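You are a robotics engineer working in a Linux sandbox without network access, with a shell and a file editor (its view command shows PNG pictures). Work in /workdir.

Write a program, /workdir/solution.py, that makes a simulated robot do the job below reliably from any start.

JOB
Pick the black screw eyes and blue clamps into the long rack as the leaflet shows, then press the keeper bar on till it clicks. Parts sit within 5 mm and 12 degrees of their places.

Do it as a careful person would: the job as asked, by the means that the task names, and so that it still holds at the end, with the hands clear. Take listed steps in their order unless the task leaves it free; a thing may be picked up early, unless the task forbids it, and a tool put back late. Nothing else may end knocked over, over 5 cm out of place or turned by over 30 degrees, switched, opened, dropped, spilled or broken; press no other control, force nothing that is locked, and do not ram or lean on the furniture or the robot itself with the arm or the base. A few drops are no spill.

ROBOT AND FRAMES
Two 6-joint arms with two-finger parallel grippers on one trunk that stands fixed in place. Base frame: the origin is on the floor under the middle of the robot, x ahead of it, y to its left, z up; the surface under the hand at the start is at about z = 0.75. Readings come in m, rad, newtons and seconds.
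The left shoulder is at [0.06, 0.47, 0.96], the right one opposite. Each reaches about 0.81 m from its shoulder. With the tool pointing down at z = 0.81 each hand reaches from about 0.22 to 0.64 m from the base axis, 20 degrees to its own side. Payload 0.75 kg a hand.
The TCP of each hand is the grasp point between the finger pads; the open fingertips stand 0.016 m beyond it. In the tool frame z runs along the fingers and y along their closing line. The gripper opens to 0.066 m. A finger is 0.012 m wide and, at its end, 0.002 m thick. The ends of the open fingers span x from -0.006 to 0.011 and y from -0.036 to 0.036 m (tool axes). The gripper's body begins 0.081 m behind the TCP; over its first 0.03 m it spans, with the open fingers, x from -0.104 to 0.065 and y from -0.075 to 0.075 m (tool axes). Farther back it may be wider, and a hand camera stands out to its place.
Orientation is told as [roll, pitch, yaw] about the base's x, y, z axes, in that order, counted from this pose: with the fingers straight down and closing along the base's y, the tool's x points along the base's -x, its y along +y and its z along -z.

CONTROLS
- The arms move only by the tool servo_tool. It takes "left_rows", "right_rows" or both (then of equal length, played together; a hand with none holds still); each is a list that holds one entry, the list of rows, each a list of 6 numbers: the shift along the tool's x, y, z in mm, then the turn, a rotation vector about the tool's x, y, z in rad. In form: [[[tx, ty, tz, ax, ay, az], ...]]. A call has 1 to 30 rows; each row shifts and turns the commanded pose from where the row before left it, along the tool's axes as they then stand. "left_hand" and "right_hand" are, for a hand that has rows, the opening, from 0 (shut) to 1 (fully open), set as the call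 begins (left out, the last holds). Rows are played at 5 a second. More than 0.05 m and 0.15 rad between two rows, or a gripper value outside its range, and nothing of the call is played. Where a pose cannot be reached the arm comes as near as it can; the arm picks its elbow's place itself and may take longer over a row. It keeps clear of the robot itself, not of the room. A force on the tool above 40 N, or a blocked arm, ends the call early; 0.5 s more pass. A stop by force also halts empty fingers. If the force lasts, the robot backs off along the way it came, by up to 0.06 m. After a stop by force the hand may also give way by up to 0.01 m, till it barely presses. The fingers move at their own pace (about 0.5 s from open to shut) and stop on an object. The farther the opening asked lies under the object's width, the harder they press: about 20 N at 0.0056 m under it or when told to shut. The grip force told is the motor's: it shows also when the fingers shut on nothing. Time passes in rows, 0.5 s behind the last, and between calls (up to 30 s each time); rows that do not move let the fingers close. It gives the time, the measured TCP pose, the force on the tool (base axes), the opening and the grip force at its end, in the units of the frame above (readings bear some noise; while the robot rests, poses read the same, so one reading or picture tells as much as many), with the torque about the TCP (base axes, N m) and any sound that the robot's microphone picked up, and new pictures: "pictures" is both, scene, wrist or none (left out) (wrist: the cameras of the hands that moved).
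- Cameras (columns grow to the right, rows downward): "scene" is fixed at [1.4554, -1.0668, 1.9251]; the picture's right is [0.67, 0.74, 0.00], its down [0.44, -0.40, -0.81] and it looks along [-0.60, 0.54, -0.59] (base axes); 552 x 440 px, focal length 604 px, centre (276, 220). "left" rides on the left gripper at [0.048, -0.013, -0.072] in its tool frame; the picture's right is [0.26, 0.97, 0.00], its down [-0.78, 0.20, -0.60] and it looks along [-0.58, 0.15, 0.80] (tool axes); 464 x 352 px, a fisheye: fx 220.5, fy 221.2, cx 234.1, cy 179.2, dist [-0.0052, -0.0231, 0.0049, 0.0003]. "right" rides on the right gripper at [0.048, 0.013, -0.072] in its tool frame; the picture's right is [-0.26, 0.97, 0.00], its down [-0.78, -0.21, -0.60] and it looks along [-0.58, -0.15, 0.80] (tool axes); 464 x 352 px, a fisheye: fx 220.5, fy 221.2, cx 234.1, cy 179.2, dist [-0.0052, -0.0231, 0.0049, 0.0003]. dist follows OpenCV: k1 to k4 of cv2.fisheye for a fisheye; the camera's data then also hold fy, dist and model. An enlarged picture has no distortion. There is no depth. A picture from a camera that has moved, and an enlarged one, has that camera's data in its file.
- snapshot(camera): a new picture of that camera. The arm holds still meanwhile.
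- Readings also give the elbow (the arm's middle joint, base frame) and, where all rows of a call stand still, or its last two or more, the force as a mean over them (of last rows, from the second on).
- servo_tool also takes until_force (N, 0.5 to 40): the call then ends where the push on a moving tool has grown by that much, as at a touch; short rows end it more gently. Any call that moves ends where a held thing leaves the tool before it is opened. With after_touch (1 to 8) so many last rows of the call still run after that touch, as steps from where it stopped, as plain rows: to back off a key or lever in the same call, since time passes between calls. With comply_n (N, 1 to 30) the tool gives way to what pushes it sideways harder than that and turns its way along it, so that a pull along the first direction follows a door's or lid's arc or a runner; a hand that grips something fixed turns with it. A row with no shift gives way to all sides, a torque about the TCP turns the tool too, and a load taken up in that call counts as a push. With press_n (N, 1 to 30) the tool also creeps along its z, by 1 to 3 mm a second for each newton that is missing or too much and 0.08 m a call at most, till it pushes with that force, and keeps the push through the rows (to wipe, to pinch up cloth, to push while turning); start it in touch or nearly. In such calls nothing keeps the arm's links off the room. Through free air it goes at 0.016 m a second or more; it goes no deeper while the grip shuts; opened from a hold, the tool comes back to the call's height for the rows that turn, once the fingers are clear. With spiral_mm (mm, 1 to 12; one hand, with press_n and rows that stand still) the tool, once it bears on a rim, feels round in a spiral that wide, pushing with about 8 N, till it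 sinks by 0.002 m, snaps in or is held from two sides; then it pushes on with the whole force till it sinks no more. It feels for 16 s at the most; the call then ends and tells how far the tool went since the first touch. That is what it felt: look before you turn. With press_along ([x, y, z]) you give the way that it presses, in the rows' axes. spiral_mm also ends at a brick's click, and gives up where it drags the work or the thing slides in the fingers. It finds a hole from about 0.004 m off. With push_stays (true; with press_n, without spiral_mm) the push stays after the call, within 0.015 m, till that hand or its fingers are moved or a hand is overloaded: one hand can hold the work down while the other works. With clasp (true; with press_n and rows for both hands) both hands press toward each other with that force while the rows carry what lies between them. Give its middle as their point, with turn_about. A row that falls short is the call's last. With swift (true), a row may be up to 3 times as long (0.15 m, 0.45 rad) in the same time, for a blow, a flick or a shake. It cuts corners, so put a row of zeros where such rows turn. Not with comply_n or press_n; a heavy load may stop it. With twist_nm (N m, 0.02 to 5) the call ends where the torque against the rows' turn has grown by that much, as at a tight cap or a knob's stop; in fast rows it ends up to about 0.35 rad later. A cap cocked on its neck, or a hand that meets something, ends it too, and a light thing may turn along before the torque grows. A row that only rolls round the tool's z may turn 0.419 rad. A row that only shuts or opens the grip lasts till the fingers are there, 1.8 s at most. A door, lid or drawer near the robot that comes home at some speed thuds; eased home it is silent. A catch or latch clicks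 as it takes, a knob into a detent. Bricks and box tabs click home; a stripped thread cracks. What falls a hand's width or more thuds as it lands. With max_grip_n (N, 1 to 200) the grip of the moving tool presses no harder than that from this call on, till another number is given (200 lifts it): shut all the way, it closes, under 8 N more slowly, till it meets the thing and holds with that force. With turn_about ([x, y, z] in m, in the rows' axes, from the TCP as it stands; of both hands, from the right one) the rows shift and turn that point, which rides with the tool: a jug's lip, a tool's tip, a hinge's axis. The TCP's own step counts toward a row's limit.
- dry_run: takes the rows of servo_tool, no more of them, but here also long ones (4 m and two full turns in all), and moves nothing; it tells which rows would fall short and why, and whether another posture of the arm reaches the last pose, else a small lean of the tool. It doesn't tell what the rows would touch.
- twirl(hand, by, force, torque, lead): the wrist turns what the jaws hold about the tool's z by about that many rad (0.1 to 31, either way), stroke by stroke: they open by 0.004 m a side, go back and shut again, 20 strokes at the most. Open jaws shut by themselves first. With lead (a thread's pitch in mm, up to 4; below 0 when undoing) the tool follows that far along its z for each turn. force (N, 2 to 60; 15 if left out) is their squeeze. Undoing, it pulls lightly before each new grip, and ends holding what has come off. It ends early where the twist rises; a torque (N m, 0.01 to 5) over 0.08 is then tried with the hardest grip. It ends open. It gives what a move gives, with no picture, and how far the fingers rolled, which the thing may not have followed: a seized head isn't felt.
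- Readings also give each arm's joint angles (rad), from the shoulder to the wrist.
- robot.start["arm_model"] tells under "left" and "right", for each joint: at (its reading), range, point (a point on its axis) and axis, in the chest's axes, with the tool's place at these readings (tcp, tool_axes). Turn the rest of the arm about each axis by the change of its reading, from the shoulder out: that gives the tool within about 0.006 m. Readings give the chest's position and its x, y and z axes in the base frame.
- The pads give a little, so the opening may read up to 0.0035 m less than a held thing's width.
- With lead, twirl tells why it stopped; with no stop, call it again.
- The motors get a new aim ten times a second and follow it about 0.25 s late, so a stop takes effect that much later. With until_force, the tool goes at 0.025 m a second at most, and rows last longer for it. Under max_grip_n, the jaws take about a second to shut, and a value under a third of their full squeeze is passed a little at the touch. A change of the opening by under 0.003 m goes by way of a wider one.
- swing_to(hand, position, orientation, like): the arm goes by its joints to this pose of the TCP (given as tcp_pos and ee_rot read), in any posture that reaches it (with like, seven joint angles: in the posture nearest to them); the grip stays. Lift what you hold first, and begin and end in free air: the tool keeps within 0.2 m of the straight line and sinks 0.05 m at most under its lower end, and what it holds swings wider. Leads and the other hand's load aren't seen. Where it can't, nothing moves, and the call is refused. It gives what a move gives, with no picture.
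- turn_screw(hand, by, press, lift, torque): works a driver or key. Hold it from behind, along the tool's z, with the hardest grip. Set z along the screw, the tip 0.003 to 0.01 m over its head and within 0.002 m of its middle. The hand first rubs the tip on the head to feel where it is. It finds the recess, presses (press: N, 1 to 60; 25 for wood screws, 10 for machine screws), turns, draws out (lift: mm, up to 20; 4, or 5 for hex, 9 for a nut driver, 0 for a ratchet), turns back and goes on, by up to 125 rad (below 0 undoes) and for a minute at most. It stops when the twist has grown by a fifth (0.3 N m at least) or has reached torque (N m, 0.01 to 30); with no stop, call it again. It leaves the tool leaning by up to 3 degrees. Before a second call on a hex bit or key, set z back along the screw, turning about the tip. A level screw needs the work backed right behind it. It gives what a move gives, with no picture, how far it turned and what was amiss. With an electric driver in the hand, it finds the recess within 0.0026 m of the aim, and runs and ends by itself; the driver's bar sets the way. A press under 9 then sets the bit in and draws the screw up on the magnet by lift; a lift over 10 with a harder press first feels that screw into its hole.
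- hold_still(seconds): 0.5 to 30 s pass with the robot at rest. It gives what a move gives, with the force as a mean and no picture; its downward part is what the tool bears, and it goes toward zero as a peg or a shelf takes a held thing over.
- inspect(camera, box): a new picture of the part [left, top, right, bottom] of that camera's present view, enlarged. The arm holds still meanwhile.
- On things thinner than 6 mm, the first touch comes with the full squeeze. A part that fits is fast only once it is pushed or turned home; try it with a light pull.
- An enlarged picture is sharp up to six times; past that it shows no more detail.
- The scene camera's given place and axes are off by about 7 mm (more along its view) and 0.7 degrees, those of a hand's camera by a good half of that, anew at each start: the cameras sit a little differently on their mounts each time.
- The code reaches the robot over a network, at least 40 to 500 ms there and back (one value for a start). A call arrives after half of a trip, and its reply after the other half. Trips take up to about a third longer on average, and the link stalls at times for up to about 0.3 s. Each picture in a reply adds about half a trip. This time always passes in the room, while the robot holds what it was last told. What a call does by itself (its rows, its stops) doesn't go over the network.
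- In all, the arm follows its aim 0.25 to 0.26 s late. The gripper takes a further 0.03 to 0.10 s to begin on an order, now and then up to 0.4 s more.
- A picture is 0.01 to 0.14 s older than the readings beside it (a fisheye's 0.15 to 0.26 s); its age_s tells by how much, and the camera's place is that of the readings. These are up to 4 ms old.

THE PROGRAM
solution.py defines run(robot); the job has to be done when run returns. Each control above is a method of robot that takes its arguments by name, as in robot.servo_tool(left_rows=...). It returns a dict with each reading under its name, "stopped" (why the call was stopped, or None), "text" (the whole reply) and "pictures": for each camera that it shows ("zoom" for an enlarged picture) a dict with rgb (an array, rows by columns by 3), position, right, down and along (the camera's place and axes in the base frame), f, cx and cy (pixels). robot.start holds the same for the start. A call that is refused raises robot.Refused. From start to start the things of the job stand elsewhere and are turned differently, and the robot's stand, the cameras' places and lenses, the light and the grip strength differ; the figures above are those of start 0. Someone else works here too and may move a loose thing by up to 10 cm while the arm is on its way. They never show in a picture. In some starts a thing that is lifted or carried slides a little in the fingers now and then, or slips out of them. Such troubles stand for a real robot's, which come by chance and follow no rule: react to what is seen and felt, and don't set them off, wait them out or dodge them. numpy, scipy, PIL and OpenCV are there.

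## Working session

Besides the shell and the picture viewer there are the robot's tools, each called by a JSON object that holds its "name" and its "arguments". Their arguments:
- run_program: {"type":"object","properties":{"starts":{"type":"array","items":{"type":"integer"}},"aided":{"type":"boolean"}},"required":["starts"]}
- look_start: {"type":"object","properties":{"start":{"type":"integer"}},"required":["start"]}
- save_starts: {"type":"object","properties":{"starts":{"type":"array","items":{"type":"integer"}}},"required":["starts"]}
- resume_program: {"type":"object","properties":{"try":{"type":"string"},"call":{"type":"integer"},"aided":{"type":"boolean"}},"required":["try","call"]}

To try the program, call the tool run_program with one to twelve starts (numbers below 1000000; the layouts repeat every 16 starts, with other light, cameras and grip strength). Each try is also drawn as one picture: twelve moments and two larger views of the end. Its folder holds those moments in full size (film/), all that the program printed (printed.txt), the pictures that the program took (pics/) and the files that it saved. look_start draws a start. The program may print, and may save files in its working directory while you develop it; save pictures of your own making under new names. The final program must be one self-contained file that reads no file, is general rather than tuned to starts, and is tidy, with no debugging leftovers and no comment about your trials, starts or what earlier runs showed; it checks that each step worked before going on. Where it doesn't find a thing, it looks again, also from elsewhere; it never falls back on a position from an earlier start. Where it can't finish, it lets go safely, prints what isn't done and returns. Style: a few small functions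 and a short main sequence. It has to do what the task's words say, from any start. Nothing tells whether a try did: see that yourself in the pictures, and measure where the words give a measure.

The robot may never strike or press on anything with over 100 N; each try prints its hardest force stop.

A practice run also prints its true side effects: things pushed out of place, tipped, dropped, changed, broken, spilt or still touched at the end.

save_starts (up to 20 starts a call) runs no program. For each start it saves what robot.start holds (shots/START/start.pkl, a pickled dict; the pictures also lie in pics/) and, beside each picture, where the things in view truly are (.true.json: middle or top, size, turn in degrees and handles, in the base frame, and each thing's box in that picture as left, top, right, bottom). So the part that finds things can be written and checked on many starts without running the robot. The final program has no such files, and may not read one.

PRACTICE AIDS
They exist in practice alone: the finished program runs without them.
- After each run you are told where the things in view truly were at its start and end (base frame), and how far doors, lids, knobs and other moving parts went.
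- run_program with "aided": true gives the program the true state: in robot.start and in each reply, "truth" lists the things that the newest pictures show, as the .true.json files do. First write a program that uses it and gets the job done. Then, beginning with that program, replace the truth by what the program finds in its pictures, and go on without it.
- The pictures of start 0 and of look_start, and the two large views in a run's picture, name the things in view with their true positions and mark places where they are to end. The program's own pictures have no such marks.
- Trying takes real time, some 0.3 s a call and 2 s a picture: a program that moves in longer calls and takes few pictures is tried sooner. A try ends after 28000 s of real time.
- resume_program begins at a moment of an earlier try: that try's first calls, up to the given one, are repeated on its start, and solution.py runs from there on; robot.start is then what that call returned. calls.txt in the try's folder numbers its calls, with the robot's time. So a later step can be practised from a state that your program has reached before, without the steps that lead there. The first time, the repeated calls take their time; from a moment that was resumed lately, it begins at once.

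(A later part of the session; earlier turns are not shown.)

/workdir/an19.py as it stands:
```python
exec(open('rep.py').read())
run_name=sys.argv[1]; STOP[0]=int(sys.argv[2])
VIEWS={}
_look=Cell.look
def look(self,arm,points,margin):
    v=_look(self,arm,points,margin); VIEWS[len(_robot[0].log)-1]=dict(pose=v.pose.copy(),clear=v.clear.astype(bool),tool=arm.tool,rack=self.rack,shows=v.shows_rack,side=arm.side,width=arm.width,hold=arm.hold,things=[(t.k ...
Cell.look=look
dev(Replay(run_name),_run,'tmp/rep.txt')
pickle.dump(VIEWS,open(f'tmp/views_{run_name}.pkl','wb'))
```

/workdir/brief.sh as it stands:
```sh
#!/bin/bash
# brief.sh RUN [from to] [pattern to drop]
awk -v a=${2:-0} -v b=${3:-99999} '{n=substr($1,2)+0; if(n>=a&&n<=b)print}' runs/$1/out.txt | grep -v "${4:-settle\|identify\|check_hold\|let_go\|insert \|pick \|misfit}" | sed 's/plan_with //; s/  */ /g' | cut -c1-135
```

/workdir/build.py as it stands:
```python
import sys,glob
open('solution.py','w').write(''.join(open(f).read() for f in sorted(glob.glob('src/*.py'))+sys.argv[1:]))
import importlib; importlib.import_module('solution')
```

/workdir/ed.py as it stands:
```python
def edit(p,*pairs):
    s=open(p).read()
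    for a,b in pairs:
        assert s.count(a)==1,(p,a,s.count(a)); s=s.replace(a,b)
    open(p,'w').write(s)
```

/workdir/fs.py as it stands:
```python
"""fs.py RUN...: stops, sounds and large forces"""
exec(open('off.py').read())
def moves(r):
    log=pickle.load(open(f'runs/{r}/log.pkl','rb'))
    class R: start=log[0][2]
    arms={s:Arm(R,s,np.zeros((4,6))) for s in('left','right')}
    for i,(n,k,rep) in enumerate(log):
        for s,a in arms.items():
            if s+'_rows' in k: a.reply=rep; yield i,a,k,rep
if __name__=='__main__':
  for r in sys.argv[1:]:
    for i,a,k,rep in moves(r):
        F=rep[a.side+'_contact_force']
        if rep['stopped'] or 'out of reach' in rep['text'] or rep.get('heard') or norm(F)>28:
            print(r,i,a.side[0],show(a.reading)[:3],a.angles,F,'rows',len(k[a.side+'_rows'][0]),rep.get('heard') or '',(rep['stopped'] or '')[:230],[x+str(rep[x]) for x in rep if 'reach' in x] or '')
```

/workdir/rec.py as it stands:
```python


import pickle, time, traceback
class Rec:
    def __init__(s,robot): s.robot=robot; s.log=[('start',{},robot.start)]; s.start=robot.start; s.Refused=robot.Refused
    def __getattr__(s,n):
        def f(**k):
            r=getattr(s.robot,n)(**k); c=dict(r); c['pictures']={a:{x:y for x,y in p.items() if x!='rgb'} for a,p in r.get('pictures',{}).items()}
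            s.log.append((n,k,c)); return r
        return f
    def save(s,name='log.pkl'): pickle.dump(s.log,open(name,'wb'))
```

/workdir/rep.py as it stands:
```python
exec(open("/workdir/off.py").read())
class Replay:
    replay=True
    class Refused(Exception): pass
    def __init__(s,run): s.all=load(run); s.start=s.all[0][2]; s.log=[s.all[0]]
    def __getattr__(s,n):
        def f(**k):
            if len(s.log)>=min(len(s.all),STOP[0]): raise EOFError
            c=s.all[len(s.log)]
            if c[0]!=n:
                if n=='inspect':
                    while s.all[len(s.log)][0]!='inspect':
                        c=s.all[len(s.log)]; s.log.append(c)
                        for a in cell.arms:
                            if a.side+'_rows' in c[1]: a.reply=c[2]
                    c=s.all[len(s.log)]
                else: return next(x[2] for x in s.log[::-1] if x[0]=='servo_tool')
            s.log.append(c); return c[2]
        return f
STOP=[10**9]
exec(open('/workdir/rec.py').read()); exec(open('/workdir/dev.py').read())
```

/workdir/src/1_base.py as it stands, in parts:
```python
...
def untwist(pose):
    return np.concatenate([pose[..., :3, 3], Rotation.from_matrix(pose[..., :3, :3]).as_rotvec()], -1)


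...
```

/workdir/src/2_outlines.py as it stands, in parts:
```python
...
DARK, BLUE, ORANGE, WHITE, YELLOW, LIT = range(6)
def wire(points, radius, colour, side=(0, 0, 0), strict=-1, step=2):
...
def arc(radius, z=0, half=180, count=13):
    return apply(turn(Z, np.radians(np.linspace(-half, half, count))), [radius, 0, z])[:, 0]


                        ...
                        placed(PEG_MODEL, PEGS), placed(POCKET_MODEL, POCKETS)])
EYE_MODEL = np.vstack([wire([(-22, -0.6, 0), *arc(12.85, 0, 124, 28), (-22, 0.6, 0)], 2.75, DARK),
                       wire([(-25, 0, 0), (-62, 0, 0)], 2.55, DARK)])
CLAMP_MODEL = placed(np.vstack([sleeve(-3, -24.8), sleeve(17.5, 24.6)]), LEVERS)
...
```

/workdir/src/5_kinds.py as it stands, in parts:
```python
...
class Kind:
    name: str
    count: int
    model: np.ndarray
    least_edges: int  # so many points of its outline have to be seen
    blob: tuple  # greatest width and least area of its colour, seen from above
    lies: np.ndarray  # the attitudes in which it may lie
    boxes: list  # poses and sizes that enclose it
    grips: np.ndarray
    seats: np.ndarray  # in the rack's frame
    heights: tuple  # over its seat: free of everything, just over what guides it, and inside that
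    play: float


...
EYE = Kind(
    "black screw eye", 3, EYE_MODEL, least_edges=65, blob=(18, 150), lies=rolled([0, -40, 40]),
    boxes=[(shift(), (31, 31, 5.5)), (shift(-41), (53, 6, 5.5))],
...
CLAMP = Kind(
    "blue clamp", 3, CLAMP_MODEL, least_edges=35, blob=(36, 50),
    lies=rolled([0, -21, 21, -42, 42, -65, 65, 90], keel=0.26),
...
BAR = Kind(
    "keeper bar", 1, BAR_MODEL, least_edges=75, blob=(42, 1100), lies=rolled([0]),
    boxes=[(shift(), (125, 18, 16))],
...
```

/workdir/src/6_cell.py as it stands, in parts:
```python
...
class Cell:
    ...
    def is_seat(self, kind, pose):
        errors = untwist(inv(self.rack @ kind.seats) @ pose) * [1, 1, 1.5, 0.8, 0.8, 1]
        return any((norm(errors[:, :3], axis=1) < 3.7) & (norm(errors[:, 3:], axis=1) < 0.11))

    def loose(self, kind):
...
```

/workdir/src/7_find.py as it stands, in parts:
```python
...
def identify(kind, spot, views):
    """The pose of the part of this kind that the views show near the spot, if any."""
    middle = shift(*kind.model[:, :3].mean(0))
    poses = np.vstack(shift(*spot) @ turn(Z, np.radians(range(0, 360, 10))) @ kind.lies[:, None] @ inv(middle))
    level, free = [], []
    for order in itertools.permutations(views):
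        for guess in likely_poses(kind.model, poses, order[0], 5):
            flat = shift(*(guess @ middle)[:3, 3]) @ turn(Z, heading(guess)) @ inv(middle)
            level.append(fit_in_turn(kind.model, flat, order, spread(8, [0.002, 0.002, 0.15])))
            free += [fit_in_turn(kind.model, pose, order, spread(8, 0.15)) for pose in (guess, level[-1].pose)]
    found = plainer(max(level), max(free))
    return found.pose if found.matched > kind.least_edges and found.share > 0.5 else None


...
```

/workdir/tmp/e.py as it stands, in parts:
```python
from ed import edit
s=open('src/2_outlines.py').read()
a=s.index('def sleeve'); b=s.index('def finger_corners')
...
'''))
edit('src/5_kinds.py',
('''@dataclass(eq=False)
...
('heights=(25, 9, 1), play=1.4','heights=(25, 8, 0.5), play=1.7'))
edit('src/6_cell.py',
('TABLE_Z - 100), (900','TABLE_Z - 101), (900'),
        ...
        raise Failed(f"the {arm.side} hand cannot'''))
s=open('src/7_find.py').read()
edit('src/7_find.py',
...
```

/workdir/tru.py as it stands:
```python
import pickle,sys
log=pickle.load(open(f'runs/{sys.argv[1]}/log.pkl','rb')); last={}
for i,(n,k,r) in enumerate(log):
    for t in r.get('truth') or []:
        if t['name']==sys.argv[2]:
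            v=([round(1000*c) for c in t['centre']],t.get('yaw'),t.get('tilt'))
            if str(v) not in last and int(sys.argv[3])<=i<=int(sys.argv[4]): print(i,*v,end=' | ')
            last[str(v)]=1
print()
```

```bash
cd /workdir && python - <<'EOF'
from ed import edit
edit('src/2_outlines.py',('''*arc(12.85, 0, 124, 28), (-22, 0.6, 0)], 2.75, DARK),
                       wire([(-25, 0, 0), (-62, 0, 0)], 2.55, DARK)])''','''*arc(12.95, 0, 124, 28), (-22, 0.6, 0)], 2.85, DARK),
                       wire([(-25, 0, 0), (-31, 0, 0)], 2.85, DARK), wire([(-32, 0, 0), (-62, 0, 0)], 2.3, DARK)])'''))
edit('src/5_kinds.py',('    least_edges: int  # so many points of its outline have to be seen\n','    proof: tuple  # so many points of its outline, and such a share of them, have to be seen\n'),
('least_edges=65','proof=(65, 0.5)'),('least_edges=35','proof=(30, 0.4)'),('least_edges=75','proof=(75, 0.55)'))
edit('src/7_find.py',('found.matched > kind.least_edges and found.share > 0.5','np.greater((found.matched, found.share), kind.proof).all()'))
edit('src/6_cell.py',('''        errors = untwist(inv(self.rack @ kind.seats) @ pose) * [1, 1, 1.5, 0.8, 0.8, 1]
        return any((norm(errors[:, :3], axis=1) < 3.7) & (norm(errors[:, 3:], axis=1) < 0.11))
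''','''        return any(norm(error[:2]) < 3.7 and abs(error[Z]) < 2.8 and norm(error[3:]) < 0.09
                   for error in untwist(inv(self.rack @ kind.seats) @ pose))
'''))
EOF
export OMP_NUM_THREADS=1; python an28.py 019_start3 | grep -v "^ \[" > tmp/o3 & python an28.py 019_start1 | grep -v "^ \["; wait; cat tmp/o3; python mock.py 8 & python mock.py 3; wait; python mock.py 10 & python mock.py 1 slip; wait
```

```text
1 108 w eye ok FREE  n172/203 s0.69/0.81 ratio 1.27 ftilt 11 base 59 z 761.2/760 tilt 11/10 False
1 134 w eye ok FREE  n151/182 s0.60/0.73 ratio 1.33 ftilt 9 base 61 z 755.3/759 tilt 9/9 False
019_start1 16 [[-0.44  0.6   0.16  0.08 -0.21  1.02 -0.37 -0.6  -0.53  0.29  0.18 -0.   -0.26 -0.29 -0.41 -0.21]
3 83 w eye ok FREE  n130/168 s0.52/0.67 ratio 1.46 ftilt 19 base 56 z 760.5/764 tilt 19/17 False
3 177 w eye ok plain n180/183 s0.72/0.73 ratio 1.03 ftilt 0 base 56 z 762.3/764 tilt 0/0 False
3 282 clamp ok FREE  n36/97 s0.27/0.53 ratio 3.80 ftilt 89 base 57 z 758.5/752 tilt 89/90 False
3 316 clamp ok plain n129/126 s0.85/0.82 ratio 0.96 ftilt 2 base 54 z 765.0/767 tilt 0/0 False
3 342 clamp ok FREE  n37/101 s0.28/0.55 ratio 3.85 ftilt 89 base 58 z 758.0/752 tilt 89/90 False
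3 443 clamp ok plain n119/122 s0.80/0.81 ratio 1.03 ftilt 2 base 61 z 764.6/767 tilt 0/0 False
3 461 clamp ok plain n126/129 s0.84/0.84 ratio 1.02 ftilt 1 base 56 z 764.8/767 tilt 0/0 False
3 465 clamp ok plain n116/120 s0.83/0.81 ratio 1.02 ftilt 1 base 59 z 764.9/767 tilt 0/0 False
3 622 clamp ok FREE  n33/97 s0.26/0.54 ratio 4.17 ftilt 89 base 57 z 758.6/752 tilt 89/90 False
3 659 clamp ok FREE  n32/102 s0.23/0.54 ratio 4.96 ftilt 89 base 53 z 758.3/752 tilt 89/90 False
3 688 clamp ok FREE  n34/99 s0.25/0.55 ratio 4.34 ftilt 89 base 51 z 758.7/752 tilt 89/90 False
019_start3 22 [[ 0.3  -1.3  -0.    0.18  0.47 -0.11  0.32 -0.4   0.1   0.67  0.82 -0.49 -0.38 -0.54 -0.55 -0.12 -0.53 -0.02 -0.49 -0.36  0.   -0.47]
The rack is filled and the keeper bar is on.
3 calls 311 cpu 40
The rack is filled and the keeper bar is on.
8 calls 312 cpu 43
The rack is filled and the keeper bar is on.
10 calls 311 cpu 42
Setback: the left arm was stopped: left the tool.
Setback: the right arm was stopped: left the tool.
The rack is filled and the keeper bar is on.
1 calls 450 cpu 63
```

```bash
cd /workdir && python build.py rec.py dev.py && cp -r src bak/src_020
```

```text
(no output)
```

{"name": "run_program", "arguments": {"starts": [17,19,20,23,24,26,27,28], "aided": true}}

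```text
start 17: the program ran to its end; ended at 652 s after 368 calls; force stops 0; side effects: none; picture: runs/020_start17/film.png
truly, at the start (base frame, m): peg rack middle [0.481, 0.014, 0.789], turned -91.0 degrees; black screw eye middle [0.484, 0.326, 0.759], turned -94.0 degrees; black screw eye middle [0.403, 0.321, 0.76], turned 107.0 degrees; black screw eye middle [0.398, 0.155, 0.764], turned 91.0 degrees; blue spring clamp middle [0.32, -0.165, 0.767], turned 142.0 degrees; blue spring clamp middle [0.35, 0.003, 0.767], turned 72.0 degrees; blue spring clamp middle [0.444, -0.214, 0.767], turned -67.0 degrees; keeper bar middle [0.515, -0.067, 0.775], turned -91.0 degrees; clamp lever middle [0.329, -0.152, 0.767], turned to -0.0 degrees (shut 0.0, open 27.0); clamp lever middle [0.365, -0.001, 0.767], turned to -0.0 degrees (shut 0.0, open 27.0); clamp lever middle [0.43, -0.221, 0.767], turned to -0.0 degrees (shut 0.0, open 27.0); test pad middle [0.433, 0.015, 0.755], turned -91.0 degrees
truly, at the end (base frame, m): peg rack middle [0.482, 0.015, 0.789], turned -91.0 degrees; black screw eye middle [0.486, 0.15, 0.778], turned 178.0 degrees; black screw eye middle [0.485, 0.104, 0.778], turned 178.0 degrees; black screw eye middle [0.485, 0.055, 0.778], turned 177.0 degrees; blue spring clamp middle [0.463, -0.053, 0.773], turned -1.0 degrees; blue spring clamp middle [0.46, -0.108, 0.773], turned -1.0 degrees; blue spring clamp middle [0.464, 0.002, 0.773], turned -1.0 degrees; keeper bar middle [0.51, 0.103, 0.815], turned 89.0 degrees; rack leaflet middle [0.441, -0.535, 0.883], turned -88.0 degrees
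truly, parts that move: clamp lever turns from 0 (shut) to 27 (open) degrees: -0 at the start, -0 to -0 on the way, -0 at the end; clamp lever turns from 0 (shut) to 27 (open) degrees: -0 at the start, -0 to -0 on the way, -0 at the end; clamp lever turns from 0 (shut) to 27 (open) degrees: -0 at the start, -0 to -0 on the way, -0 at the end; clamp lever turns from 0 (shut) to 27 (open) degrees: -0 at the start, -0 to -0 on the way, -0 at the end; clamp lever turns from 0 (shut) to 27 (open) degrees: -0 at the start, -0 to -0 on the way, -0 at the end; clamp lever turns from 0 (shut) to 27 (open) degrees: -0 at the start, -0 to -0 on the way, -0 at the end; clamp lever turns from 0 (shut) to 27 (open) degrees: -0 at the start, -0 to -0 on the way, -0 at the end; clamp lever turns from 0 (shut) to 27 (open) degrees: -0 at the start, -0 to -0 on the way, -0 at the end
The rack is filled and the keeper bar is on.

start 19: the program ran to its end; ended at 1224 s after 680 calls; force stops 0; side effects: none; picture: runs/020_start19/film.png
truly, at the start (base frame, m): peg rack middle [0.388, 0.13, 0.789], turned -90.0 degrees; black screw eye middle [0.327, 0.477, 0.753], turned 49.0 degrees; black screw eye middle [0.3, 0.339, 0.764], turned -174.0 degrees; black screw eye middle [0.229, 0.017, 0.764], turned 51.0 degrees; blue spring clamp middle [0.236, 0.168, 0.767], turned 169.0 degrees; blue spring clamp middle [0.207, 0.109, 0.752], turned 73.0 degrees; blue spring clamp middle [0.313, -0.106, 0.767], turned 30.0 degrees; keeper bar middle [0.425, 0.05, 0.775], turned -90.0 degrees; clamp tray middle [0.512, 0.36, 0.766], turned -90.0 degrees; clamp lever middle [0.322, -0.119, 0.767], turned to -0.0 degrees (shut 0.0, open 27.0); clamp lever middle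 [0.209, 0.114, 0.767], turned to -0.0 degrees (shut 0.0, open 27.0); test pad middle [0.34, 0.13, 0.755], turned -90.0 degrees; eye tray middle [0.512, 0.515, 0.766], turned -90.0 degrees; clamp lever middle [0.238, 0.183, 0.767], turned to -0.0 degrees (shut 0.0, open 27.0); spring clamp middle [0.647, -0.009, 0.796], turned 60.0 degrees; screw eye middle [0.646, -0.116, 0.793], turned -74.0 degrees
truly, at the end (base frame, m): peg rack middle [0.389, 0.129, 0.789], turned -90.0 degrees; black screw eye middle [0.391, 0.263, 0.778], turned 179.0 degrees; black screw eye middle [0.39, 0.17, 0.778], turned 180.0 degrees; black screw eye middle [0.391, 0.217, 0.778], turned 179.0 degrees; blue spring clamp middle [0.371, 0.115, 0.773], turned 0.0 degrees; blue spring clamp middle [0.188, 0.114, 0.756], turned 62.0 degrees; blue spring clamp middle [0.374, 0.007, 0.773], turned 0.0 degrees; keeper bar middle [0.426, 0.049, 0.775], turned -90.0 degrees; rack leaflet middle [0.332, -0.433, 0.883], turned -95.0 degrees
truly, parts that move: clamp lever turns from 0 (shut) to 27 (open) degrees: -0 at the start, -0 to -0 on the way, -0 at the end; clamp lever turns from 0 (shut) to 27 (open) degrees: -0 at the start, -0 to -0 on the way, -0 at the end; clamp lever turns from 0 (shut) to 27 (open) degrees: -0 at the start, -0 to -0 on the way, -0 at the end; clamp lever turns from 0 (shut) to 27 (open) degrees: -0 at the start, -0 to -0 on the way, -0 at the end; clamp lever turns from 0 (shut) to 27 (open) degrees: -0 at the start, -0 to -0 on the way, -0 at the end; clamp lever turns from 0 (shut) to 27 (open) degrees: -0 at the start, -0 to -0 on the way, -0 at the end; clamp lever turns from 0 (shut) to 27 (open) degrees: -0 at the start, -0 to -0 on the way, -0 at the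 end; clamp lever turns from 0 (shut) to 27 (open) degrees: 0.9 at the start, 0.9 to 0.9 on the way, 0.9 at the end
Setback: the left arm was stopped: stopped in row 15 (left hand): the held thing left the tool; the commanded pose is now the measured one.
Setback: the blue clamp is not in the fingers.
Setback: a blue clamp is no longer where it was.
Setback: a blue clamp is no longer where it was.
Setback: no loose blue clamp is in sight.
Setback: a blue clamp has moved.
Setback: a blue clamp is no longer where it was.
Setback: a blue clamp is no longer where it was.
Setback: a blue clamp is no longer where it was.
Setback: a blue clamp has moved.
Not done: 1 x blue clamp, 1 x keeper bar.

start 20: the program ran to its end; ended at 602 s after 292 calls; force stops 0; side effects: none; picture: runs/020_start20/film.png
truly, at the start (base frame, m): peg rack middle [0.438, 0.08, 0.789], turned -90.0 degrees; black screw eye middle [0.26, 0.114, 0.753], turned -86.0 degrees; black screw eye middle [0.306, 0.209, 0.764], turned 31.0 degrees; black screw eye middle [0.283, -0.1, 0.764], turned 74.0 degrees; blue spring clamp middle [0.519, -0.114, 0.756], turned -101.0 degrees; blue spring clamp middle [0.334, 0.283, 0.767], turned -162.0 degrees; blue spring clamp middle [0.295, -0.188, 0.767], turned 47.0 degrees; keeper bar middle [0.474, 0.0, 0.775], turned -90.0 degrees; clamp lever middle [0.308, -0.198, 0.767], turned to -0.0 degrees (shut 0.0, open 27.0); test pad middle [0.39, 0.08, 0.755], turned -90.0 degrees; clamp lever middle [0.329, 0.298, 0.767], turned to -0.0 degrees (shut 0.0, open 27.0); clamp lever middle [0.505, -0.113, 0.763], turned to -0.0 degrees (shut 0.0, open 27.0); rack leaflet middle [0.372, -0.46, 0.883], turned -85.0 degrees; clamp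 tray middle [0.562, 0.31, 0.766], turned -90.0 degrees; screw eye middle [0.696, -0.167, 0.793], turned -75.0 degrees
truly, at the end (base frame, m): peg rack middle [0.438, 0.08, 0.789], turned -90.0 degrees; black screw eye middle [0.441, 0.121, 0.778], turned 179.0 degrees; black screw eye middle [0.439, 0.216, 0.778], turned 179.0 degrees; black screw eye middle [0.439, 0.167, 0.778], turned 179.0 degrees; blue spring clamp middle [0.421, 0.013, 0.773], turned 0.0 degrees; blue spring clamp middle [0.421, 0.068, 0.773], turned 0.0 degrees; blue spring clamp middle [0.419, -0.042, 0.773], turned 2.0 degrees; keeper bar middle [0.464, 0.168, 0.815], turned 90.0 degrees; rack leaflet middle [0.372, -0.46, 0.883], turned -85.0 degrees
truly, parts that move: clamp lever turns from 0 (shut) to 27 (open) degrees: -0 at the start, -0 to -0 on the way, -0 at the end; clamp lever turns from 0 (shut) to 27 (open) degrees: -0 at the start, -0 to -0 on the way, -0 at the end; clamp lever turns from 0 (shut) to 27 (open) degrees: -0 at the start, -0 to -0 on the way, -0 at the end; clamp lever turns from 0 (shut) to 27 (open) degrees: -0 at the start, -0 to -0 on the way, -0 at the end; clamp lever turns from 0 (shut) to 27 (open) degrees: -0 at the start, -0 to -0 on the way, -0 at the end; clamp lever turns from 0 (shut) to 27 (open) degrees: -0 at the start, -0 to -0 on the way, -0 at the end; clamp lever turns from 0 (shut) to 27 (open) degrees: -0 at the start, -0 to -0 on the way, -0 at the end; clamp lever turns from 0 (shut) to 27 (open) degrees: -0 at the start, -0 to -0 on the way, -0 at the end
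The rack is filled and the keeper bar is on.

start 23: the program ran to its end; ended at 2337 s after 1536 calls; force stops 0; side effects: none; picture: runs/020_start23/film.png
truly, at the start (base frame, m): peg rack middle [0.448, -0.073, 0.789], turned -87.0 degrees; black screw eye middle [0.384, 0.273, 0.759], turned 155.0 degrees; black screw eye middle [0.295, 0.161, 0.764], turned -100.0 degrees; black screw eye middle [0.332, -0.089, 0.764], turned 75.0 degrees; blue spring clamp middle [0.342, -0.289, 0.767], turned -79.0 degrees; blue spring clamp middle [0.268, 0.047, 0.768], turned -96.0 degrees; blue spring clamp middle [0.275, -0.138, 0.764], turned -79.0 degrees; keeper bar middle [0.523, -0.132, 0.758], turned -93.0 degrees; clamp lever middle [0.269, 0.05, 0.752], turned to -0.0 degrees (shut 0.0, open 27.0); test pad middle [0.39, -0.02, 0.755], turned -90.0 degrees; clamp lever middle [0.327, -0.292, 0.767], turned to -0.0 degrees (shut 0.0, open 27.0); clamp lever middle [0.262, -0.14, 0.756], turned to -0.0 degrees (shut 0.0, open 27.0); clamp tray middle [0.562, 0.21, 0.766], turned -90.0 degrees; rack leaflet middle [0.399, -0.563, 0.883], turned -92.0 degrees; screw eye middle [0.696, -0.266, 0.793], turned -74.0 degrees; eye tray middle [0.562, 0.365, 0.766], turned -90.0 degrees
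truly, at the end (base frame, m): peg rack middle [0.407, -0.132, 0.789], turned -87.0 degrees; black screw eye middle [0.406, -0.09, 0.778], turned -178.0 degrees; black screw eye middle [0.404, 0.004, 0.778], turned -177.0 degrees; black screw eye middle [0.403, -0.043, 0.778], turned -178.0 degrees; blue spring clamp middle [0.396, -0.255, 0.773], turned 3.0 degrees; blue spring clamp middle [0.391, -0.198, 0.773], turned 3.0 degrees; blue spring clamp middle [0.39, -0.146, 0.773], turned 1.0 degrees; keeper bar middle [0.523, -0.132, 0.758], turned -93.0 degrees; rack leaflet middle [0.399, -0.563, 0.883], turned -92.0 degrees; clamp lever middle [0.398, -0.271, 0.773], turned to -0.0 degrees (shut 0.0, open 27.0); clamp lever middle [0.393, -0.214, 0.773], turned to -0.0 degrees (shut 0.0, open 27.0); clamp lever middle [0.391, -0.161, 0.773], turned to -0.0 degrees (shut 0.0, open 27.0)
truly, parts that move: clamp lever turns from 0 (shut) to 27 (open) degrees: -0 at the start, -0 to -0 on the way, -0 at the end; clamp lever turns from 0 (shut) to 27 (open) degrees: -0 at the start, -0 to -0 on the way, -0 at the end; clamp lever turns from 0 (shut) to 27 (open) degrees: -0 at the start, -0 to -0 on the way, -0 at the end; clamp lever turns from 0 (shut) to 27 (open) degrees: -0 at the start, -0 to -0 on the way, -0 at the end; clamp lever turns from 0 (shut) to 27 (open) degrees: -0 at the start, -0 to -0 on the way, -0 at the end; clamp lever turns from 0 (shut) to 27 (open) degrees: -0 at the start, -0 to -0 on the way, -0 at the end; clamp lever turns from 0 (shut) to 27 (open) degrees: -0 at the start, -0 to -0 on the way, -0 at the end; clamp lever turns from 0 (shut) to 27 (open) degrees: -0 at the start, -0 to -0 on the way, -0 at the end
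Setback: the black screw eye and its seat are not both in sight.
Setback: no loose keeper bar is in sight.
Setback: a keeper bar has moved.
Setback: a keeper bar is no longer where it was.
Setback: a keeper bar is no longer where it was.
Setback: the black screw eye does not go into its seat.
Setback: no loose black screw eye is in sight.
Setback: no loose black screw eye is in sight.
Setback: no loose black screw eye is in sight.
Setback: no loose black screw eye is in sight.
Setback: no loose black screw eye is in sight.
Setback: no loose black screw eye is in sight.
Setback: no loose black screw eye is in sight.
Setback: no loose keeper bar is in sight.
Setback: the black screw eye and its seat are not both in sight.
Setback: no loose black screw eye is in sight.
Setback: no loose black screw eye is in sight.
Not done: 2 x blue clamp, 1 x keeper bar.

start 24: the program ran to its end; ended at 629 s after 401 calls; force stops 0; side effects: none; picture: runs/020_start24/film.png
truly, at the start (base frame, m): peg rack middle [0.438, 0.18, 0.789], turned -90.0 degrees; black screw eye middle [0.441, 0.449, 0.764], turned 52.0 degrees; black screw eye middle [0.309, 0.409, 0.764], turned -98.0 degrees; black screw eye middle [0.464, -0.095, 0.764], turned 170.0 degrees; blue spring clamp middle [0.31, 0.039, 0.767], turned -176.0 degrees; blue spring clamp middle [0.307, 0.193, 0.767], turned 34.0 degrees; blue spring clamp middle [0.358, -0.077, 0.767], turned -1.0 degrees; keeper bar middle [0.475, 0.1, 0.775], turned -90.0 degrees; clamp lever middle [0.308, 0.054, 0.767], turned to -0.0 degrees (shut 0.0, open 27.0); clamp lever middle [0.358, -0.093, 0.767], turned to -0.0 degrees (shut 0.0, open 27.0); clamp lever middle [0.316, 0.18, 0.767], turned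 to -0.0 degrees (shut 0.0, open 27.0); test pad middle [0.39, 0.18, 0.755], turned -90.0 degrees; clamp tray middle [0.562, 0.41, 0.766], turned -90.0 degrees; screw eye middle [0.696, -0.066, 0.793], turned -74.0 degrees; spring clamp middle [0.697, 0.041, 0.796], turned 60.0 degrees; eye tray middle [0.562, 0.565, 0.766], turned -90.0 degrees
truly, at the end (base frame, m): peg rack middle [0.431, 0.183, 0.789], turned -90.0 degrees; black screw eye middle [0.434, 0.271, 0.778], turned 179.0 degrees; black screw eye middle [0.432, 0.224, 0.778], turned 179.0 degrees; black screw eye middle [0.433, 0.319, 0.778], turned 180.0 degrees; blue spring clamp middle [0.414, 0.117, 0.773], turned 0.0 degrees; blue spring clamp middle [0.415, 0.169, 0.773], turned 0.0 degrees; blue spring clamp middle [0.414, 0.063, 0.773], turned 0.0 degrees; keeper bar middle [0.457, 0.271, 0.815], turned 89.0 degrees; rack leaflet middle [0.381, -0.387, 0.883], turned -92.0 degrees
truly, parts that move: clamp lever turns from 0 (shut) to 27 (open) degrees: -0 at the start, -0 to -0 on the way, -0 at the end; clamp lever turns from 0 (shut) to 27 (open) degrees: -0 at the start, -0 to -0 on the way, -0 at the end; clamp lever turns from 0 (shut) to 27 (open) degrees: -0 at the start, -0 to -0 on the way, -0 at the end; clamp lever turns from 0 (shut) to 27 (open) degrees: -0 at the start, -0 to -0 on the way, -0 at the end; clamp lever turns from 0 (shut) to 27 (open) degrees: -0 at the start, -0 to -0 on the way, -0 at the end; clamp lever turns from 0 (shut) to 27 (open) degrees: -0 at the start, -0 to -0 on the way, -0 at the end; clamp lever turns from 0 (shut) to 27 (open) degrees: -0 at the start, -0 to -0 on the way, -0 at the end; clamp lever turns from 0 (shut) to 27 (open) degrees: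 -0 at the start, -0 to -0 on the way, -0 at the end
Setback: the blue clamp does not go into its seat.
The rack is filled and the keeper bar is on.

start 26: the program ran to its end; ended at 633 s after 385 calls; force stops 0; side effects: none; picture: runs/020_start26/film.png
truly, at the start (base frame, m): peg rack middle [0.388, 0.08, 0.789], turned -90.0 degrees; black screw eye middle [0.381, 0.308, 0.764], turned -15.0 degrees; black screw eye middle [0.297, 0.29, 0.764], turned 99.0 degrees; black screw eye middle [0.21, -0.09, 0.753], turned 81.0 degrees; blue spring clamp middle [0.225, 0.036, 0.756], turned -82.0 degrees; blue spring clamp middle [0.264, 0.146, 0.767], turned -89.0 degrees; blue spring clamp middle [0.296, 0.06, 0.767], turned -105.0 degrees; keeper bar middle [0.425, 0.0, 0.775], turned -90.0 degrees; clamp lever middle [0.281, 0.064, 0.767], turned to -0.0 degrees (shut 0.0, open 27.0); test pad middle [0.34, 0.08, 0.755], turned -90.0 degrees; clamp lever middle [0.209, 0.033, 0.756], turned to -0.0 degrees (shut 0.0, open 27.0); clamp lever middle [0.249, 0.145, 0.767], turned to -0.0 degrees (shut 0.0, open 27.0); clamp tray middle [0.512, 0.31, 0.766], turned -90.0 degrees; eye tray middle [0.512, 0.465, 0.766], turned -90.0 degrees; spring clamp middle [0.647, -0.06, 0.796], turned 60.0 degrees; clamp lever middle [0.662, -0.067, 0.796], turned to -0.0 degrees (shut 0.0, open 27.0)
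truly, at the end (base frame, m): peg rack middle [0.388, 0.08, 0.789], turned -90.0 degrees; black screw eye middle [0.391, 0.216, 0.778], turned 179.0 degrees; black screw eye middle [0.389, 0.168, 0.778], turned 179.0 degrees; black screw eye middle [0.391, 0.12, 0.778], turned 179.0 degrees; blue spring clamp middle [0.371, -0.041, 0.773], turned 1.0 degrees; blue spring clamp middle [0.372, 0.068, 0.773], turned -1.0 degrees; blue spring clamp middle [0.37, 0.014, 0.773], turned -1.0 degrees; keeper bar middle [0.414, 0.168, 0.815], turned 90.0 degrees; rack leaflet middle [0.328, -0.478, 0.883], turned -90.0 degrees
truly, parts that move: clamp lever turns from 0 (shut) to 27 (open) degrees: -0 at the start, -0 to -0 on the way, -0 at the end; clamp lever turns from 0 (shut) to 27 (open) degrees: -0 at the start, -0 to -0 on the way, -0 at the end; clamp lever turns from 0 (shut) to 27 (open) degrees: -0 at the start, -0 to -0 on the way, -0 at the end; clamp lever turns from 0 (shut) to 27 (open) degrees: -0 at the start, -0 to -0 on the way, -0 at the end; clamp lever turns from 0 (shut) to 27 (open) degrees: -0 at the start, -0 to -0 on the way, -0 at the end; clamp lever turns from 0 (shut) to 27 (open) degrees: -0 at the start, -0 to -0 on the way, -0 at the end; clamp lever turns from 0 (shut) to 27 (open) degrees: -0 at the start, -0 to -0 on the way, -0 at the end; clamp lever turns from 0 (shut) to 27 (open) degrees: -0 at the start, -0 to -0 on the way, -0 at the end
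The rack is filled and the keeper bar is on.

start 27: the program ran to its end; ended at 451 s after 282 calls; force stops 0; side effects: none; picture: runs/020_start27/film.png
truly, at the start (base frame, m): peg rack middle [0.438, 0.08, 0.789], turned -90.0 degrees; black screw eye middle [0.431, 0.425, 0.753], turned -37.0 degrees; black screw eye middle [0.327, 0.223, 0.764], turned 41.0 degrees; black screw eye middle [0.268, -0.015, 0.758], turned 106.0 degrees; blue spring clamp middle [0.381, -0.167, 0.767], turned -69.0 degrees; blue spring clamp middle [0.254, 0.355, 0.756], turned 116.0 degrees; blue spring clamp middle [0.276, 0.115, 0.766], turned -153.0 degrees; keeper bar middle [0.475, 0.0, 0.775], turned -90.0 degrees; clamp lever middle [0.269, 0.129, 0.763], turned to -0.0 degrees (shut 0.0, open 27.0); clamp lever middle [0.267, 0.363, 0.763], turned to -0.0 degrees (shut 0.0, open 27.0); test pad middle [0.39, 0.08, 0.755], turned -90.0 degrees; clamp lever middle [0.366, -0.174, 0.767], turned to -0.0 degrees (shut 0.0, open 27.0); clamp tray middle [0.562, 0.31, 0.766], turned -90.0 degrees; eye tray middle [0.562, 0.465, 0.766], turned -90.0 degrees
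truly, at the end (base frame, m): peg rack middle [0.438, 0.083, 0.789], turned -89.0 degrees; black screw eye middle [0.437, 0.173, 0.778], turned -179.0 degrees; black screw eye middle [0.44, 0.124, 0.778], turned -180.0 degrees; black screw eye middle [0.438, 0.22, 0.778], turned -180.0 degrees; blue spring clamp middle [0.421, -0.04, 0.773], turned 1.0 degrees; blue spring clamp middle [0.422, 0.016, 0.773], turned 1.0 degrees; blue spring clamp middle [0.421, 0.07, 0.773], turned 2.0 degrees; keeper bar middle [0.463, 0.172, 0.815], turned -89.0 degrees; rack leaflet middle [0.39, -0.457, 0.883], turned -88.0 degrees
truly, parts that move: clamp lever turns from 0 (shut) to 27 (open) degrees: -0 at the start, -0 to -0 on the way, -0 at the end; clamp lever turns from 0 (shut) to 27 (open) degrees: -0 at the start, -0 to -0 on the way, -0 at the end; clamp lever turns from 0 (shut) to 27 (open) degrees: -0 at the start, -0 to -0 on the way, -0 at the end; clamp lever turns from 0 (shut) to 27 (open) degrees: -0 at the start, -0 to -0 on the way, -0 at the end; clamp lever turns from 0 (shut) to 27 (open) degrees: -0 at the start, -0 to -0 on the way, -0 at the end; clamp lever turns from 0 (shut) to 27 (open) degrees: -0 at the start, -0 to -0 on the way, -0 at the end; clamp lever turns from 0 (shut) to 27 (open) degrees: -0 at the start, -0 to -0 on the way, -0 at the end; clamp lever turns from 0 (shut) to 27 (open) degrees: -0 at the start, -0 to -0 on the way, -0 at the end
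The rack is filled and the keeper bar is on.

start 28: the program ran to its end; ended at 862 s after 427 calls; force stops 0; side effects: none; picture: runs/020_start28/film.png
truly, at the start (base frame, m): peg rack middle [0.538, 0.13, 0.789], turned -90.0 degrees; black screw eye middle [0.414, 0.116, 0.764], turned -21.0 degrees; black screw eye middle [0.391, 0.301, 0.764], turned -98.0 degrees; black screw eye middle [0.488, -0.146, 0.764], turned -176.0 degrees; blue spring clamp middle [0.366, -0.098, 0.752], turned 103.0 degrees; blue spring clamp middle [0.395, 0.394, 0.767], turned 7.0 degrees; blue spring clamp middle [0.513, -0.085, 0.767], turned -100.0 degrees; keeper bar middle [0.575, 0.05, 0.775], turned -90.0 degrees; clamp lever middle [0.365, -0.093, 0.767], turned to -0.0 degrees (shut 0.0, open 27.0); clamp lever middle [0.498, -0.083, 0.767], turned to -0.0 degrees (shut 0.0, open 27.0); clamp lever middle [0.398, 0.379, 0.767], turned to -0.0 degrees (shut 0.0, open 27.0); test pad middle [0.49, 0.13, 0.755], turned -90.0 degrees; clamp tray middle [0.662, 0.36, 0.766], turned -90.0 degrees; rack leaflet middle [0.497, -0.423, 0.883], turned -99.0 degrees
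truly, at the end (base frame, m): peg rack middle [0.536, 0.13, 0.789], turned -90.0 degrees; black screw eye middle [0.536, 0.172, 0.778], turned -180.0 degrees; black screw eye middle [0.536, 0.219, 0.778], turned 180.0 degrees; black screw eye middle [0.535, 0.266, 0.778], turned -180.0 degrees; blue spring clamp middle [0.521, -0.009, 0.773], turned 0.0 degrees; blue spring clamp middle [0.519, 0.118, 0.773], turned 0.0 degrees; blue spring clamp middle [0.521, 0.063, 0.773], turned 1.0 degrees; keeper bar middle [0.562, 0.219, 0.815], turned -89.0 degrees; rack leaflet middle [0.497, -0.423, 0.883], turned -99.0 degrees
truly, parts that move: clamp lever turns from 0 (shut) to 27 (open) degrees: -0 at the start, -0 to -0 on the way, -0 at the end; clamp lever turns from 0 (shut) to 27 (open) degrees: -0 at the start, -0 to -0 on the way, -0 at the end; clamp lever turns from 0 (shut) to 27 (open) degrees: -0 at the start, -0 to -0 on the way, -0 at the end; clamp lever turns from 0 (shut) to 27 (open) degrees: -0 at the start, -0 to -0 on the way, -0 at the end; clamp lever turns from 0 (shut) to 27 (open) degrees: -0 at the start, -0 to -0 on the way, -0 at the end; clamp lever turns from 0 (shut) to 27 (open) degrees: -0 at the start, -0 to -0 on the way, -0 at the end; clamp lever turns from 0 (shut) to 27 (open) degrees: -0 at the start, -0 to -0 on the way, -0 at the end; clamp lever turns from 0 (shut) to 27 (open) degrees: -0 at the start, -0 to -0 on the way, -0 at the end
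The rack is filled and the keeper bar is on.
```

```bash
cd /workdir; ./brief.sh 020_start19 150 700 "settle\|let_go\|insert \|pick \|misfit\|identify\|learn\|find_f\|find_rack\|survey\|free_h\|FAILED\|plan inf" | head -90; python fs.py 020_start{17,19,20,23,24,26,27,28} | cut -c1-200
```

```text
[150] check_hold w4.7 grip<-37.1 -0.1 -1.9|-1.9 -10.1 -0.1> plain n92/91 s0.96/0.96 rack True n354 s0.91 
[155] check_hold w4.7 grip<-37.2 0.1 -2.6|-2.3 -10.1 -0.1> plain n80/81 s0.84/0.84 rack True n174 s0.85 
[162] examine L seated=True <26.0 41.0 11.5|0.4 0.0 -0.0> 
[162] transfer eye<306.1 100.2 760.4|145.8 0.0 0.0>
[166] examine L seated=False <-81.8 -28.3 -1.1|146.9 8.8 1.8> 
[166] plan 0.6 L grip<-35.0 0.0 -2.7|0.0 0.0 -0.0> to<416.0 217.6 777.8|0.0 0.0 0.0> 
[166] plan 8.2 R grip<-35.0 -0.5 -1.6|0.0 0.0 -18.0> to<299.0 79.3 763.9|60.0 0.0 0.0> 
[177] check_hold w4.8 grip<-35.6 -0.3 -1.7|-1.6 0.0 0.0> plain n89/89 s0.96/0.96 rack True n230 s0.84 
[177] plan 0.0 L grip<-35.0 0.0 -2.7|0.0 0.0 -0.0> to<416.5 216.9 777.8|0.2 0.0 0.0> 
[179] check_hold w4.8 grip<-35.7 -0.0 -1.5|-2.1 -0.0 0.0> plain n76/78 s0.94/0.95 rack True n434 s0.93 
[183] check_hold w4.8 grip<-35.8 0.1 -1.9|-2.4 0.0 0.0> plain n76/75 s0.82/0.81 rack True n160 s0.83 
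[190] examine L seated=True <26.9 88.2 11.7|-1.6 0.0 0.0> 
[190] transfer eye<311.8 457.3 750.5|-130.4 -0.0 -0.0>
[194] examine L seated=False <-77.1 331.5 -14.4|-130.7 0.0 -0.0> 
[194] plan 0.0 L grip<-35.0 0.0 -2.7|0.0 0.0 -0.0> to<416.2 263.0 777.8|0.4 0.0 0.0> 
[202] check_hold w4.9 grip<-35.5 -0.1 -2.7|-1.6 -0.0 -0.0> plain n85/89 s0.91/0.96 rack False n0 s0.00 
[202] plan 0.0 L grip<-35.0 0.0 -2.7|0.0 0.0 -0.0> to<416.2 263.0 777.8|0.4 0.0 0.0> 
[205] check_hold w4.9 grip<-35.4 0.2 -1.9|-2.5 -0.0 -0.0> plain n82/83 s0.95/0.95 rack True n398 s0.91 
[214] check_hold w4.9 grip<-35.6 0.3 -2.6|-2.9 -0.0 -0.0> plain n68/71 s0.73/0.76 rack True n111 s0.77 
[221] examine L seated=True <27.0 134.2 11.4|0.0 0.0 -0.0> 
[221] transfer clamp<209.1 109.9 760.9|73.3 14.8 91.3>
[225] examine L seated=False <-181.1 -16.1 -9.4|72.9 14.7 89.6> 
[225] plan 22.3 L grip<-2.6 1.5 3.7|-174.5 -3.4 70.3> to<268.9 -83.3 771.8|-11.2 9.9 41.0> 
[225] plan 22.3 R grip<-2.6 1.5 3.7|-155.7 3.4 70.3> to<266.8 -115.4 771.8|-101.2 9.9 41.0> 
[235] PRINT Setback: the blue clamp is not in the fingers.
[272] transfer clamp<238.7 174.5 762.0|169.1 0.0 -0.0>
[277] examine L seated=False <-150.0 47.6 -2.2|169.0 -0.0 -0.0> 
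[277] plan 0.5 L grip<-17.4 13.0 0.3|-14.9 0.0 -0.0> to<372.4 105.2 773.0|0.1 0.0 0.0> 
[277] plan 6.9 R grip<-17.4 13.1 0.3|-14.9 0.0 -20.0> to<372.5 -2.8 773.0|0.1 0.0 0.0> 
[285] check_hold w2.2 grip<-17.1 13.6 -0.1|-15.5 -0.0 0.0> plain n33/38 s0.89/0.87 rack False n33 s1.00 
[285] plan 0.0 L grip<-17.4 13.0 0.3|-14.9 0.0 -0.0> to<372.4 105.2 773.0|0.1 0.0 0.0> 
[287] check_hold w2.2 grip<-17.1 13.5 -0.2|-15.7 -0.0 -0.0> plain n37/39 s0.90/0.91 rack True n240 s0.87 
[292] check_hold w2.2 grip<-17.8 13.8 0.6|-16.6 11.5 2.8> FREE n31/48 s0.82/0.89 rack True n127 s0.66 
[296] check_hold w2.2 grip<-17.7 13.8 0.6|-15.9 11.5 2.9> plain n46/44 s0.87/0.82 rack True n244 s0.80 
[300] check_hold w2.2 grip<-17.7 13.9 0.5|-15.6 11.5 2.9> plain n46/44 s0.88/0.85 rack True n248 s0.79 
[303] check_hold w2.2 grip<-17.6 13.9 0.6|-15.6 11.5 2.9> plain n48/46 s0.88/0.85 rack True n244 s0.79 
[310] examine L seated=True <-16.8 -21.9 5.2|-0.5 -0.0 -0.0> 
[310] transfer clamp<196.4 108.0 752.8|62.4 -0.0 0.0>
[314] examine L seated=False <-193.1 -18.2 -13.5|62.1 -0.0 -0.0> 
[314] plan 13.7 L grip<-17.4 -13.2 0.3|14.9 0.0 30.0> to<373.5 52.2 773.0|0.2 0.0 0.0> 
[314] plan 12.9 R grip<-17.4 -13.1 0.3|14.9 0.0 20.0> to<373.7 -1.8 773.0|0.2 0.0 0.0> 
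[319] PRINT Setback: a blue clamp is no longer where it was.
[355] transfer clamp<195.7 108.8 756.0|62.3 -1.0 3.2>
[361] examine L seated=False <-191.9 -17.7 -12.6|62.2 -0.0 0.0> 
[361] plan 15.0 L grip<-17.2 -13.6 1.0|19.9 8.6 30.4> to<371.8 51.2 773.0|0.1 0.0 0.0> 
[361] plan 14.2 R grip<-17.4 -13.1 0.3|14.9 0.0 20.0> to<371.8 51.2 773.0|0.1 0.0 0.0> 
[366] PRINT Setback: a blue clamp is no longer where it was.
[406] transfer clamp<316.1 -118.5 762.0|30.3 0.0 0.0>
[410] examine R seated=False <-69.3 -243.2 -1.0|30.1 0.0 0.0> 
[410] plan 7.3 L grip<-17.4 13.1 0.3|-14.9 0.0 -20.0> to<371.0 51.3 773.0|0.2 0.0 0.0> 
[410] plan 2.4 R grip<-17.4 13.0 1.2|-14.9 10.0 -0.0> to<371.1 -2.7 773.0|0.2 0.0 0.0> 
[418] check_hold w2.4 grip<-18.1 13.4 1.3|-15.0 10.0 -0.0> plain n38/38 s0.95/0.89 rack False n8 s1.00 
[418] plan 0.3 R grip<-17.4 13.0 1.2|-14.9 10.0 -0.0> to<371.1 -2.7 773.0|0.2 0.0 0.0> 
[420] check_hold w2.4 grip<-18.1 13.3 2.0|-15.0 9.9 0.2> plain n37/40 s0.93/0.82 rack True n215 s0.76 
[428] check_hold w2.4 grip<-17.9 12.9 -0.2|-15.7 6.5 -3.5> FREE n40/59 s0.98/1.00 rack True n116 s0.70 
[431] check_hold w2.4 grip<-17.8 13.0 -0.2|-15.7 6.5 -3.5> plain n59/63 s0.97/0.98 rack True n112 s0.79 
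[438] examine R seated=True <-15.0 -129.6 5.2|0.3 1.7 2.0> 
[438] PRINT Setback: no loose blue clamp is in sight.
[477] transfer clamp<194.9 108.1 750.6|62.4 0.0 0.0>
[483] examine L seated=False <-191.3 -16.5 -12.5|62.3 -0.0 0.0> 
[483] plan 14.0 L grip<-17.4 -13.2 0.3|14.9 0.0 30.0> to<371.0 51.1 773.0|0.2 0.0 0.0> 
[483] plan 9.9 R grip<-17.4 -13.1 0.3|14.9 0.0 20.0> to<371.0 51.1 773.0|0.2 0.0 0.0> 
[488] examine R seated=False <-192.2 -18.6 -12.4|62.4 -0.0 -0.0> 
[488] plan 12.2 R grip<-17.4 -13.1 0.3|14.9 0.0 20.0> to<371.0 51.1 773.0|0.2 0.0 0.0> 
[491] PRINT Setback: a blue clamp has moved.
[524] transfer clamp<195.6 108.5 750.4|62.4 0.0 0.0>
[530] examine L seated=False <-191.2 -17.0 -12.3|62.2 -0.0 0.0> 
[530] plan 15.0 L grip<-17.4 -13.2 0.3|14.9 0.0 30.0> to<370.6 51.1 773.0|0.1 0.0 0.0> 
[530] plan 11.4 R grip<-17.4 -13.1 0.3|14.9 0.0 20.0> to<370.6 51.1 773.0|0.1 0.0 0.0> 
[535] PRINT Setback: a blue clamp is no longer where it was.
[572] transfer clamp<196.7 109.9 758.7|62.1 -0.0 0.0>
[578] examine L seated=False <-192.2 -17.4 -12.6|62.2 -0.0 -0.0> 
[578] plan 16.5 L grip<-17.1 -14.2 2.0|9.9 -8.6 30.4> to<372.0 51.2 773.0|0.0 0.0 0.0> 
[578] plan 15.4 R grip<-17.2 -13.6 1.0|9.9 -8.6 30.4> to<372.0 51.2 773.0|0.0 0.0 0.0> 
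[583] PRINT Setback: a blue clamp is no longer where it was.
[617] transfer clamp<196.2 108.5 752.8|62.2 -0.0 0.0>
[623] examine L seated=False <-191.8 -18.0 -12.8|62.2 -0.0 -0.0> 
[623] plan 15.4 L grip<-17.2 -13.6 1.0|9.9 -8.6 30.4> to<372.0 51.9 773.0|0.1 0.0 0.0> 
[623] plan 13.9 R grip<-17.3 -13.5 1.4|14.9 0.0 20.0> to<268.7 -82.6 767.1|0.0 0.0 0.0> 
[628] PRINT Setback: a blue clamp is no longer where it was.
[662] transfer clamp<195.8 109.4 749.9|62.3 0.0 0.0>
[668] examine L seated=False <-191.5 -17.3 -13.1|62.2 -0.0 0.0> 
[668] plan 16.1 L grip<-17.2 -13.6 1.0|19.9 8.6 30.4> to<371.4 51.2 773.0|0.1 0.0 0.0> 
[668] plan 13.1 R grip<-17.4 -13.1 0.3|14.9 0.0 20.0> to<371.4 51.2 773.0|0.1 0.0 0.0> 
[673] examine R seated=False <-191.8 -18.4 -12.9|62.4 0.0 0.0> 
[673] plan 12.1 R grip<-17.4 -13.1 0.3|14.9 0.0 20.0> to<371.4 51.2 773.0|0.1 0.0 0.0> 
[677] PRINT Setback: a blue clamp has moved.
[680] PRINT Not done: 1 x blue clamp, 1 x keeper bar.
020_start17 361 l [509.8 107.9 827.9] [-0.66  1.16  0.58 -0.04  1.39  0.9 ] [0.6, -1.0, 8.3] rows 8 snap  
020_start19 93 l [312.2  92.1 843.5] [-1.05  0.61  1.58  0.21  0.8  -0.55] [-3.6, 8.9, 0.8] rows 30  stopped in row 15 (left hand): the held thing left the tool; the commanded pose is now the measured
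020_start20 286 l [464.8 170.9 826.9] [-0.69  0.95  1.02  0.14  1.3   0.84] [0.7, -0.8, 8.0] rows 8 snap  
020_start24 395 l [463.2 272.7 829.7] [-0.38  0.68  1.49 -0.21  0.93  1.28] [-2.2, 1.2, 13.6] rows 8 snap  
020_start26 379 l [413.8 165.4 824. ] [-0.72  0.76  1.37  0.03  1.    0.86] [-1.3, -0.9, 8.3] rows 8 snap  
020_start27 276 l [465.8 167.1 828. ] [-0.58  0.8   1.29 -0.2   0.94 -2.01] [3.5, -1.4, 9.0] rows 8 snap  
020_start28 421 l [563.5 213.4 822.7] [-0.49  1.09  0.75  0.05  1.28 -2.02] [-0.1, 0.5, 7.7] rows 8 snap  
```

```bash
cd /workdir && export OMP_NUM_THREADS=1; (python an19.py 020_start23 1000 >/dev/null) & python an19.py 020_start19 700 > /dev/null; python an19.py 020_start24 700 >/dev/null; wait; python tru.py 020_start19 "blue spring clamp" 150 700
```

```text
175 [236, 167, 767] 169.0 0 | 230 [207, 108, 751] 73.0 91 | 231 [207, 107, 751] 73.0 92 | 232 [206, 107, 751] 73.0 92 | 233 [206, 106, 751] 73.0 92 | 234 [207, 105, 752] 78.0 80 | 235 [188, 114, 756] 62.0 0 | 284 [236, 168, 824] 169.0 0 | 285 [236, 167, 824] 169.0 0 | 286 [371, 117, 806] 0.0 1 | 288 [373, 114, 800] 0.0 0 | 289 [373, 115, 782] 0.0 0 | 290 [372, 115, 782] 0.0 1 | 291 [372, 115, 774] 0.0 0 | 292 [372, 115, 773] 0.0 0 | 293 [372, 117, 779] -1.0 12 | 294 [372, 116, 778] -1.0 12 | 295 [371, 115, 776] -1.0 8 | 296 [372, 115, 776] -1.0 8 | 297 [371, 116, 782] -1.0 8 | 298 [371, 116, 780] -1.0 8 | 299 [372, 115, 776] -1.0 7 | 301 [371, 116, 781] 0.0 7 | 302 [372, 115, 776] 0.0 7 | 305 [371, 115, 773] 0.0 0 | 417 [314, -106, 823] 30.0 0 | 418 [314, -105, 823] 30.0 0 | 419 [369, 6, 808] 0.0 0 | 421 [374, 5, 797] 0.0 1 | 422 [371, 6, 797] 0.0 1 | 423 [370, 8, 781] 0.0 1 | 424 [372, 6, 781] 0.0 1 | 425 [370, 7, 781] 0.0 0 | 427 [370, 5, 773] 0.0 0 | 429 [373, 7, 782] 0.0 4 | 430 [373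, 7, 774] 0.0 5 | 432 [374, 9, 780] 0.0 4 | 433 [374, 7, 773] 0.0 0 | 
```

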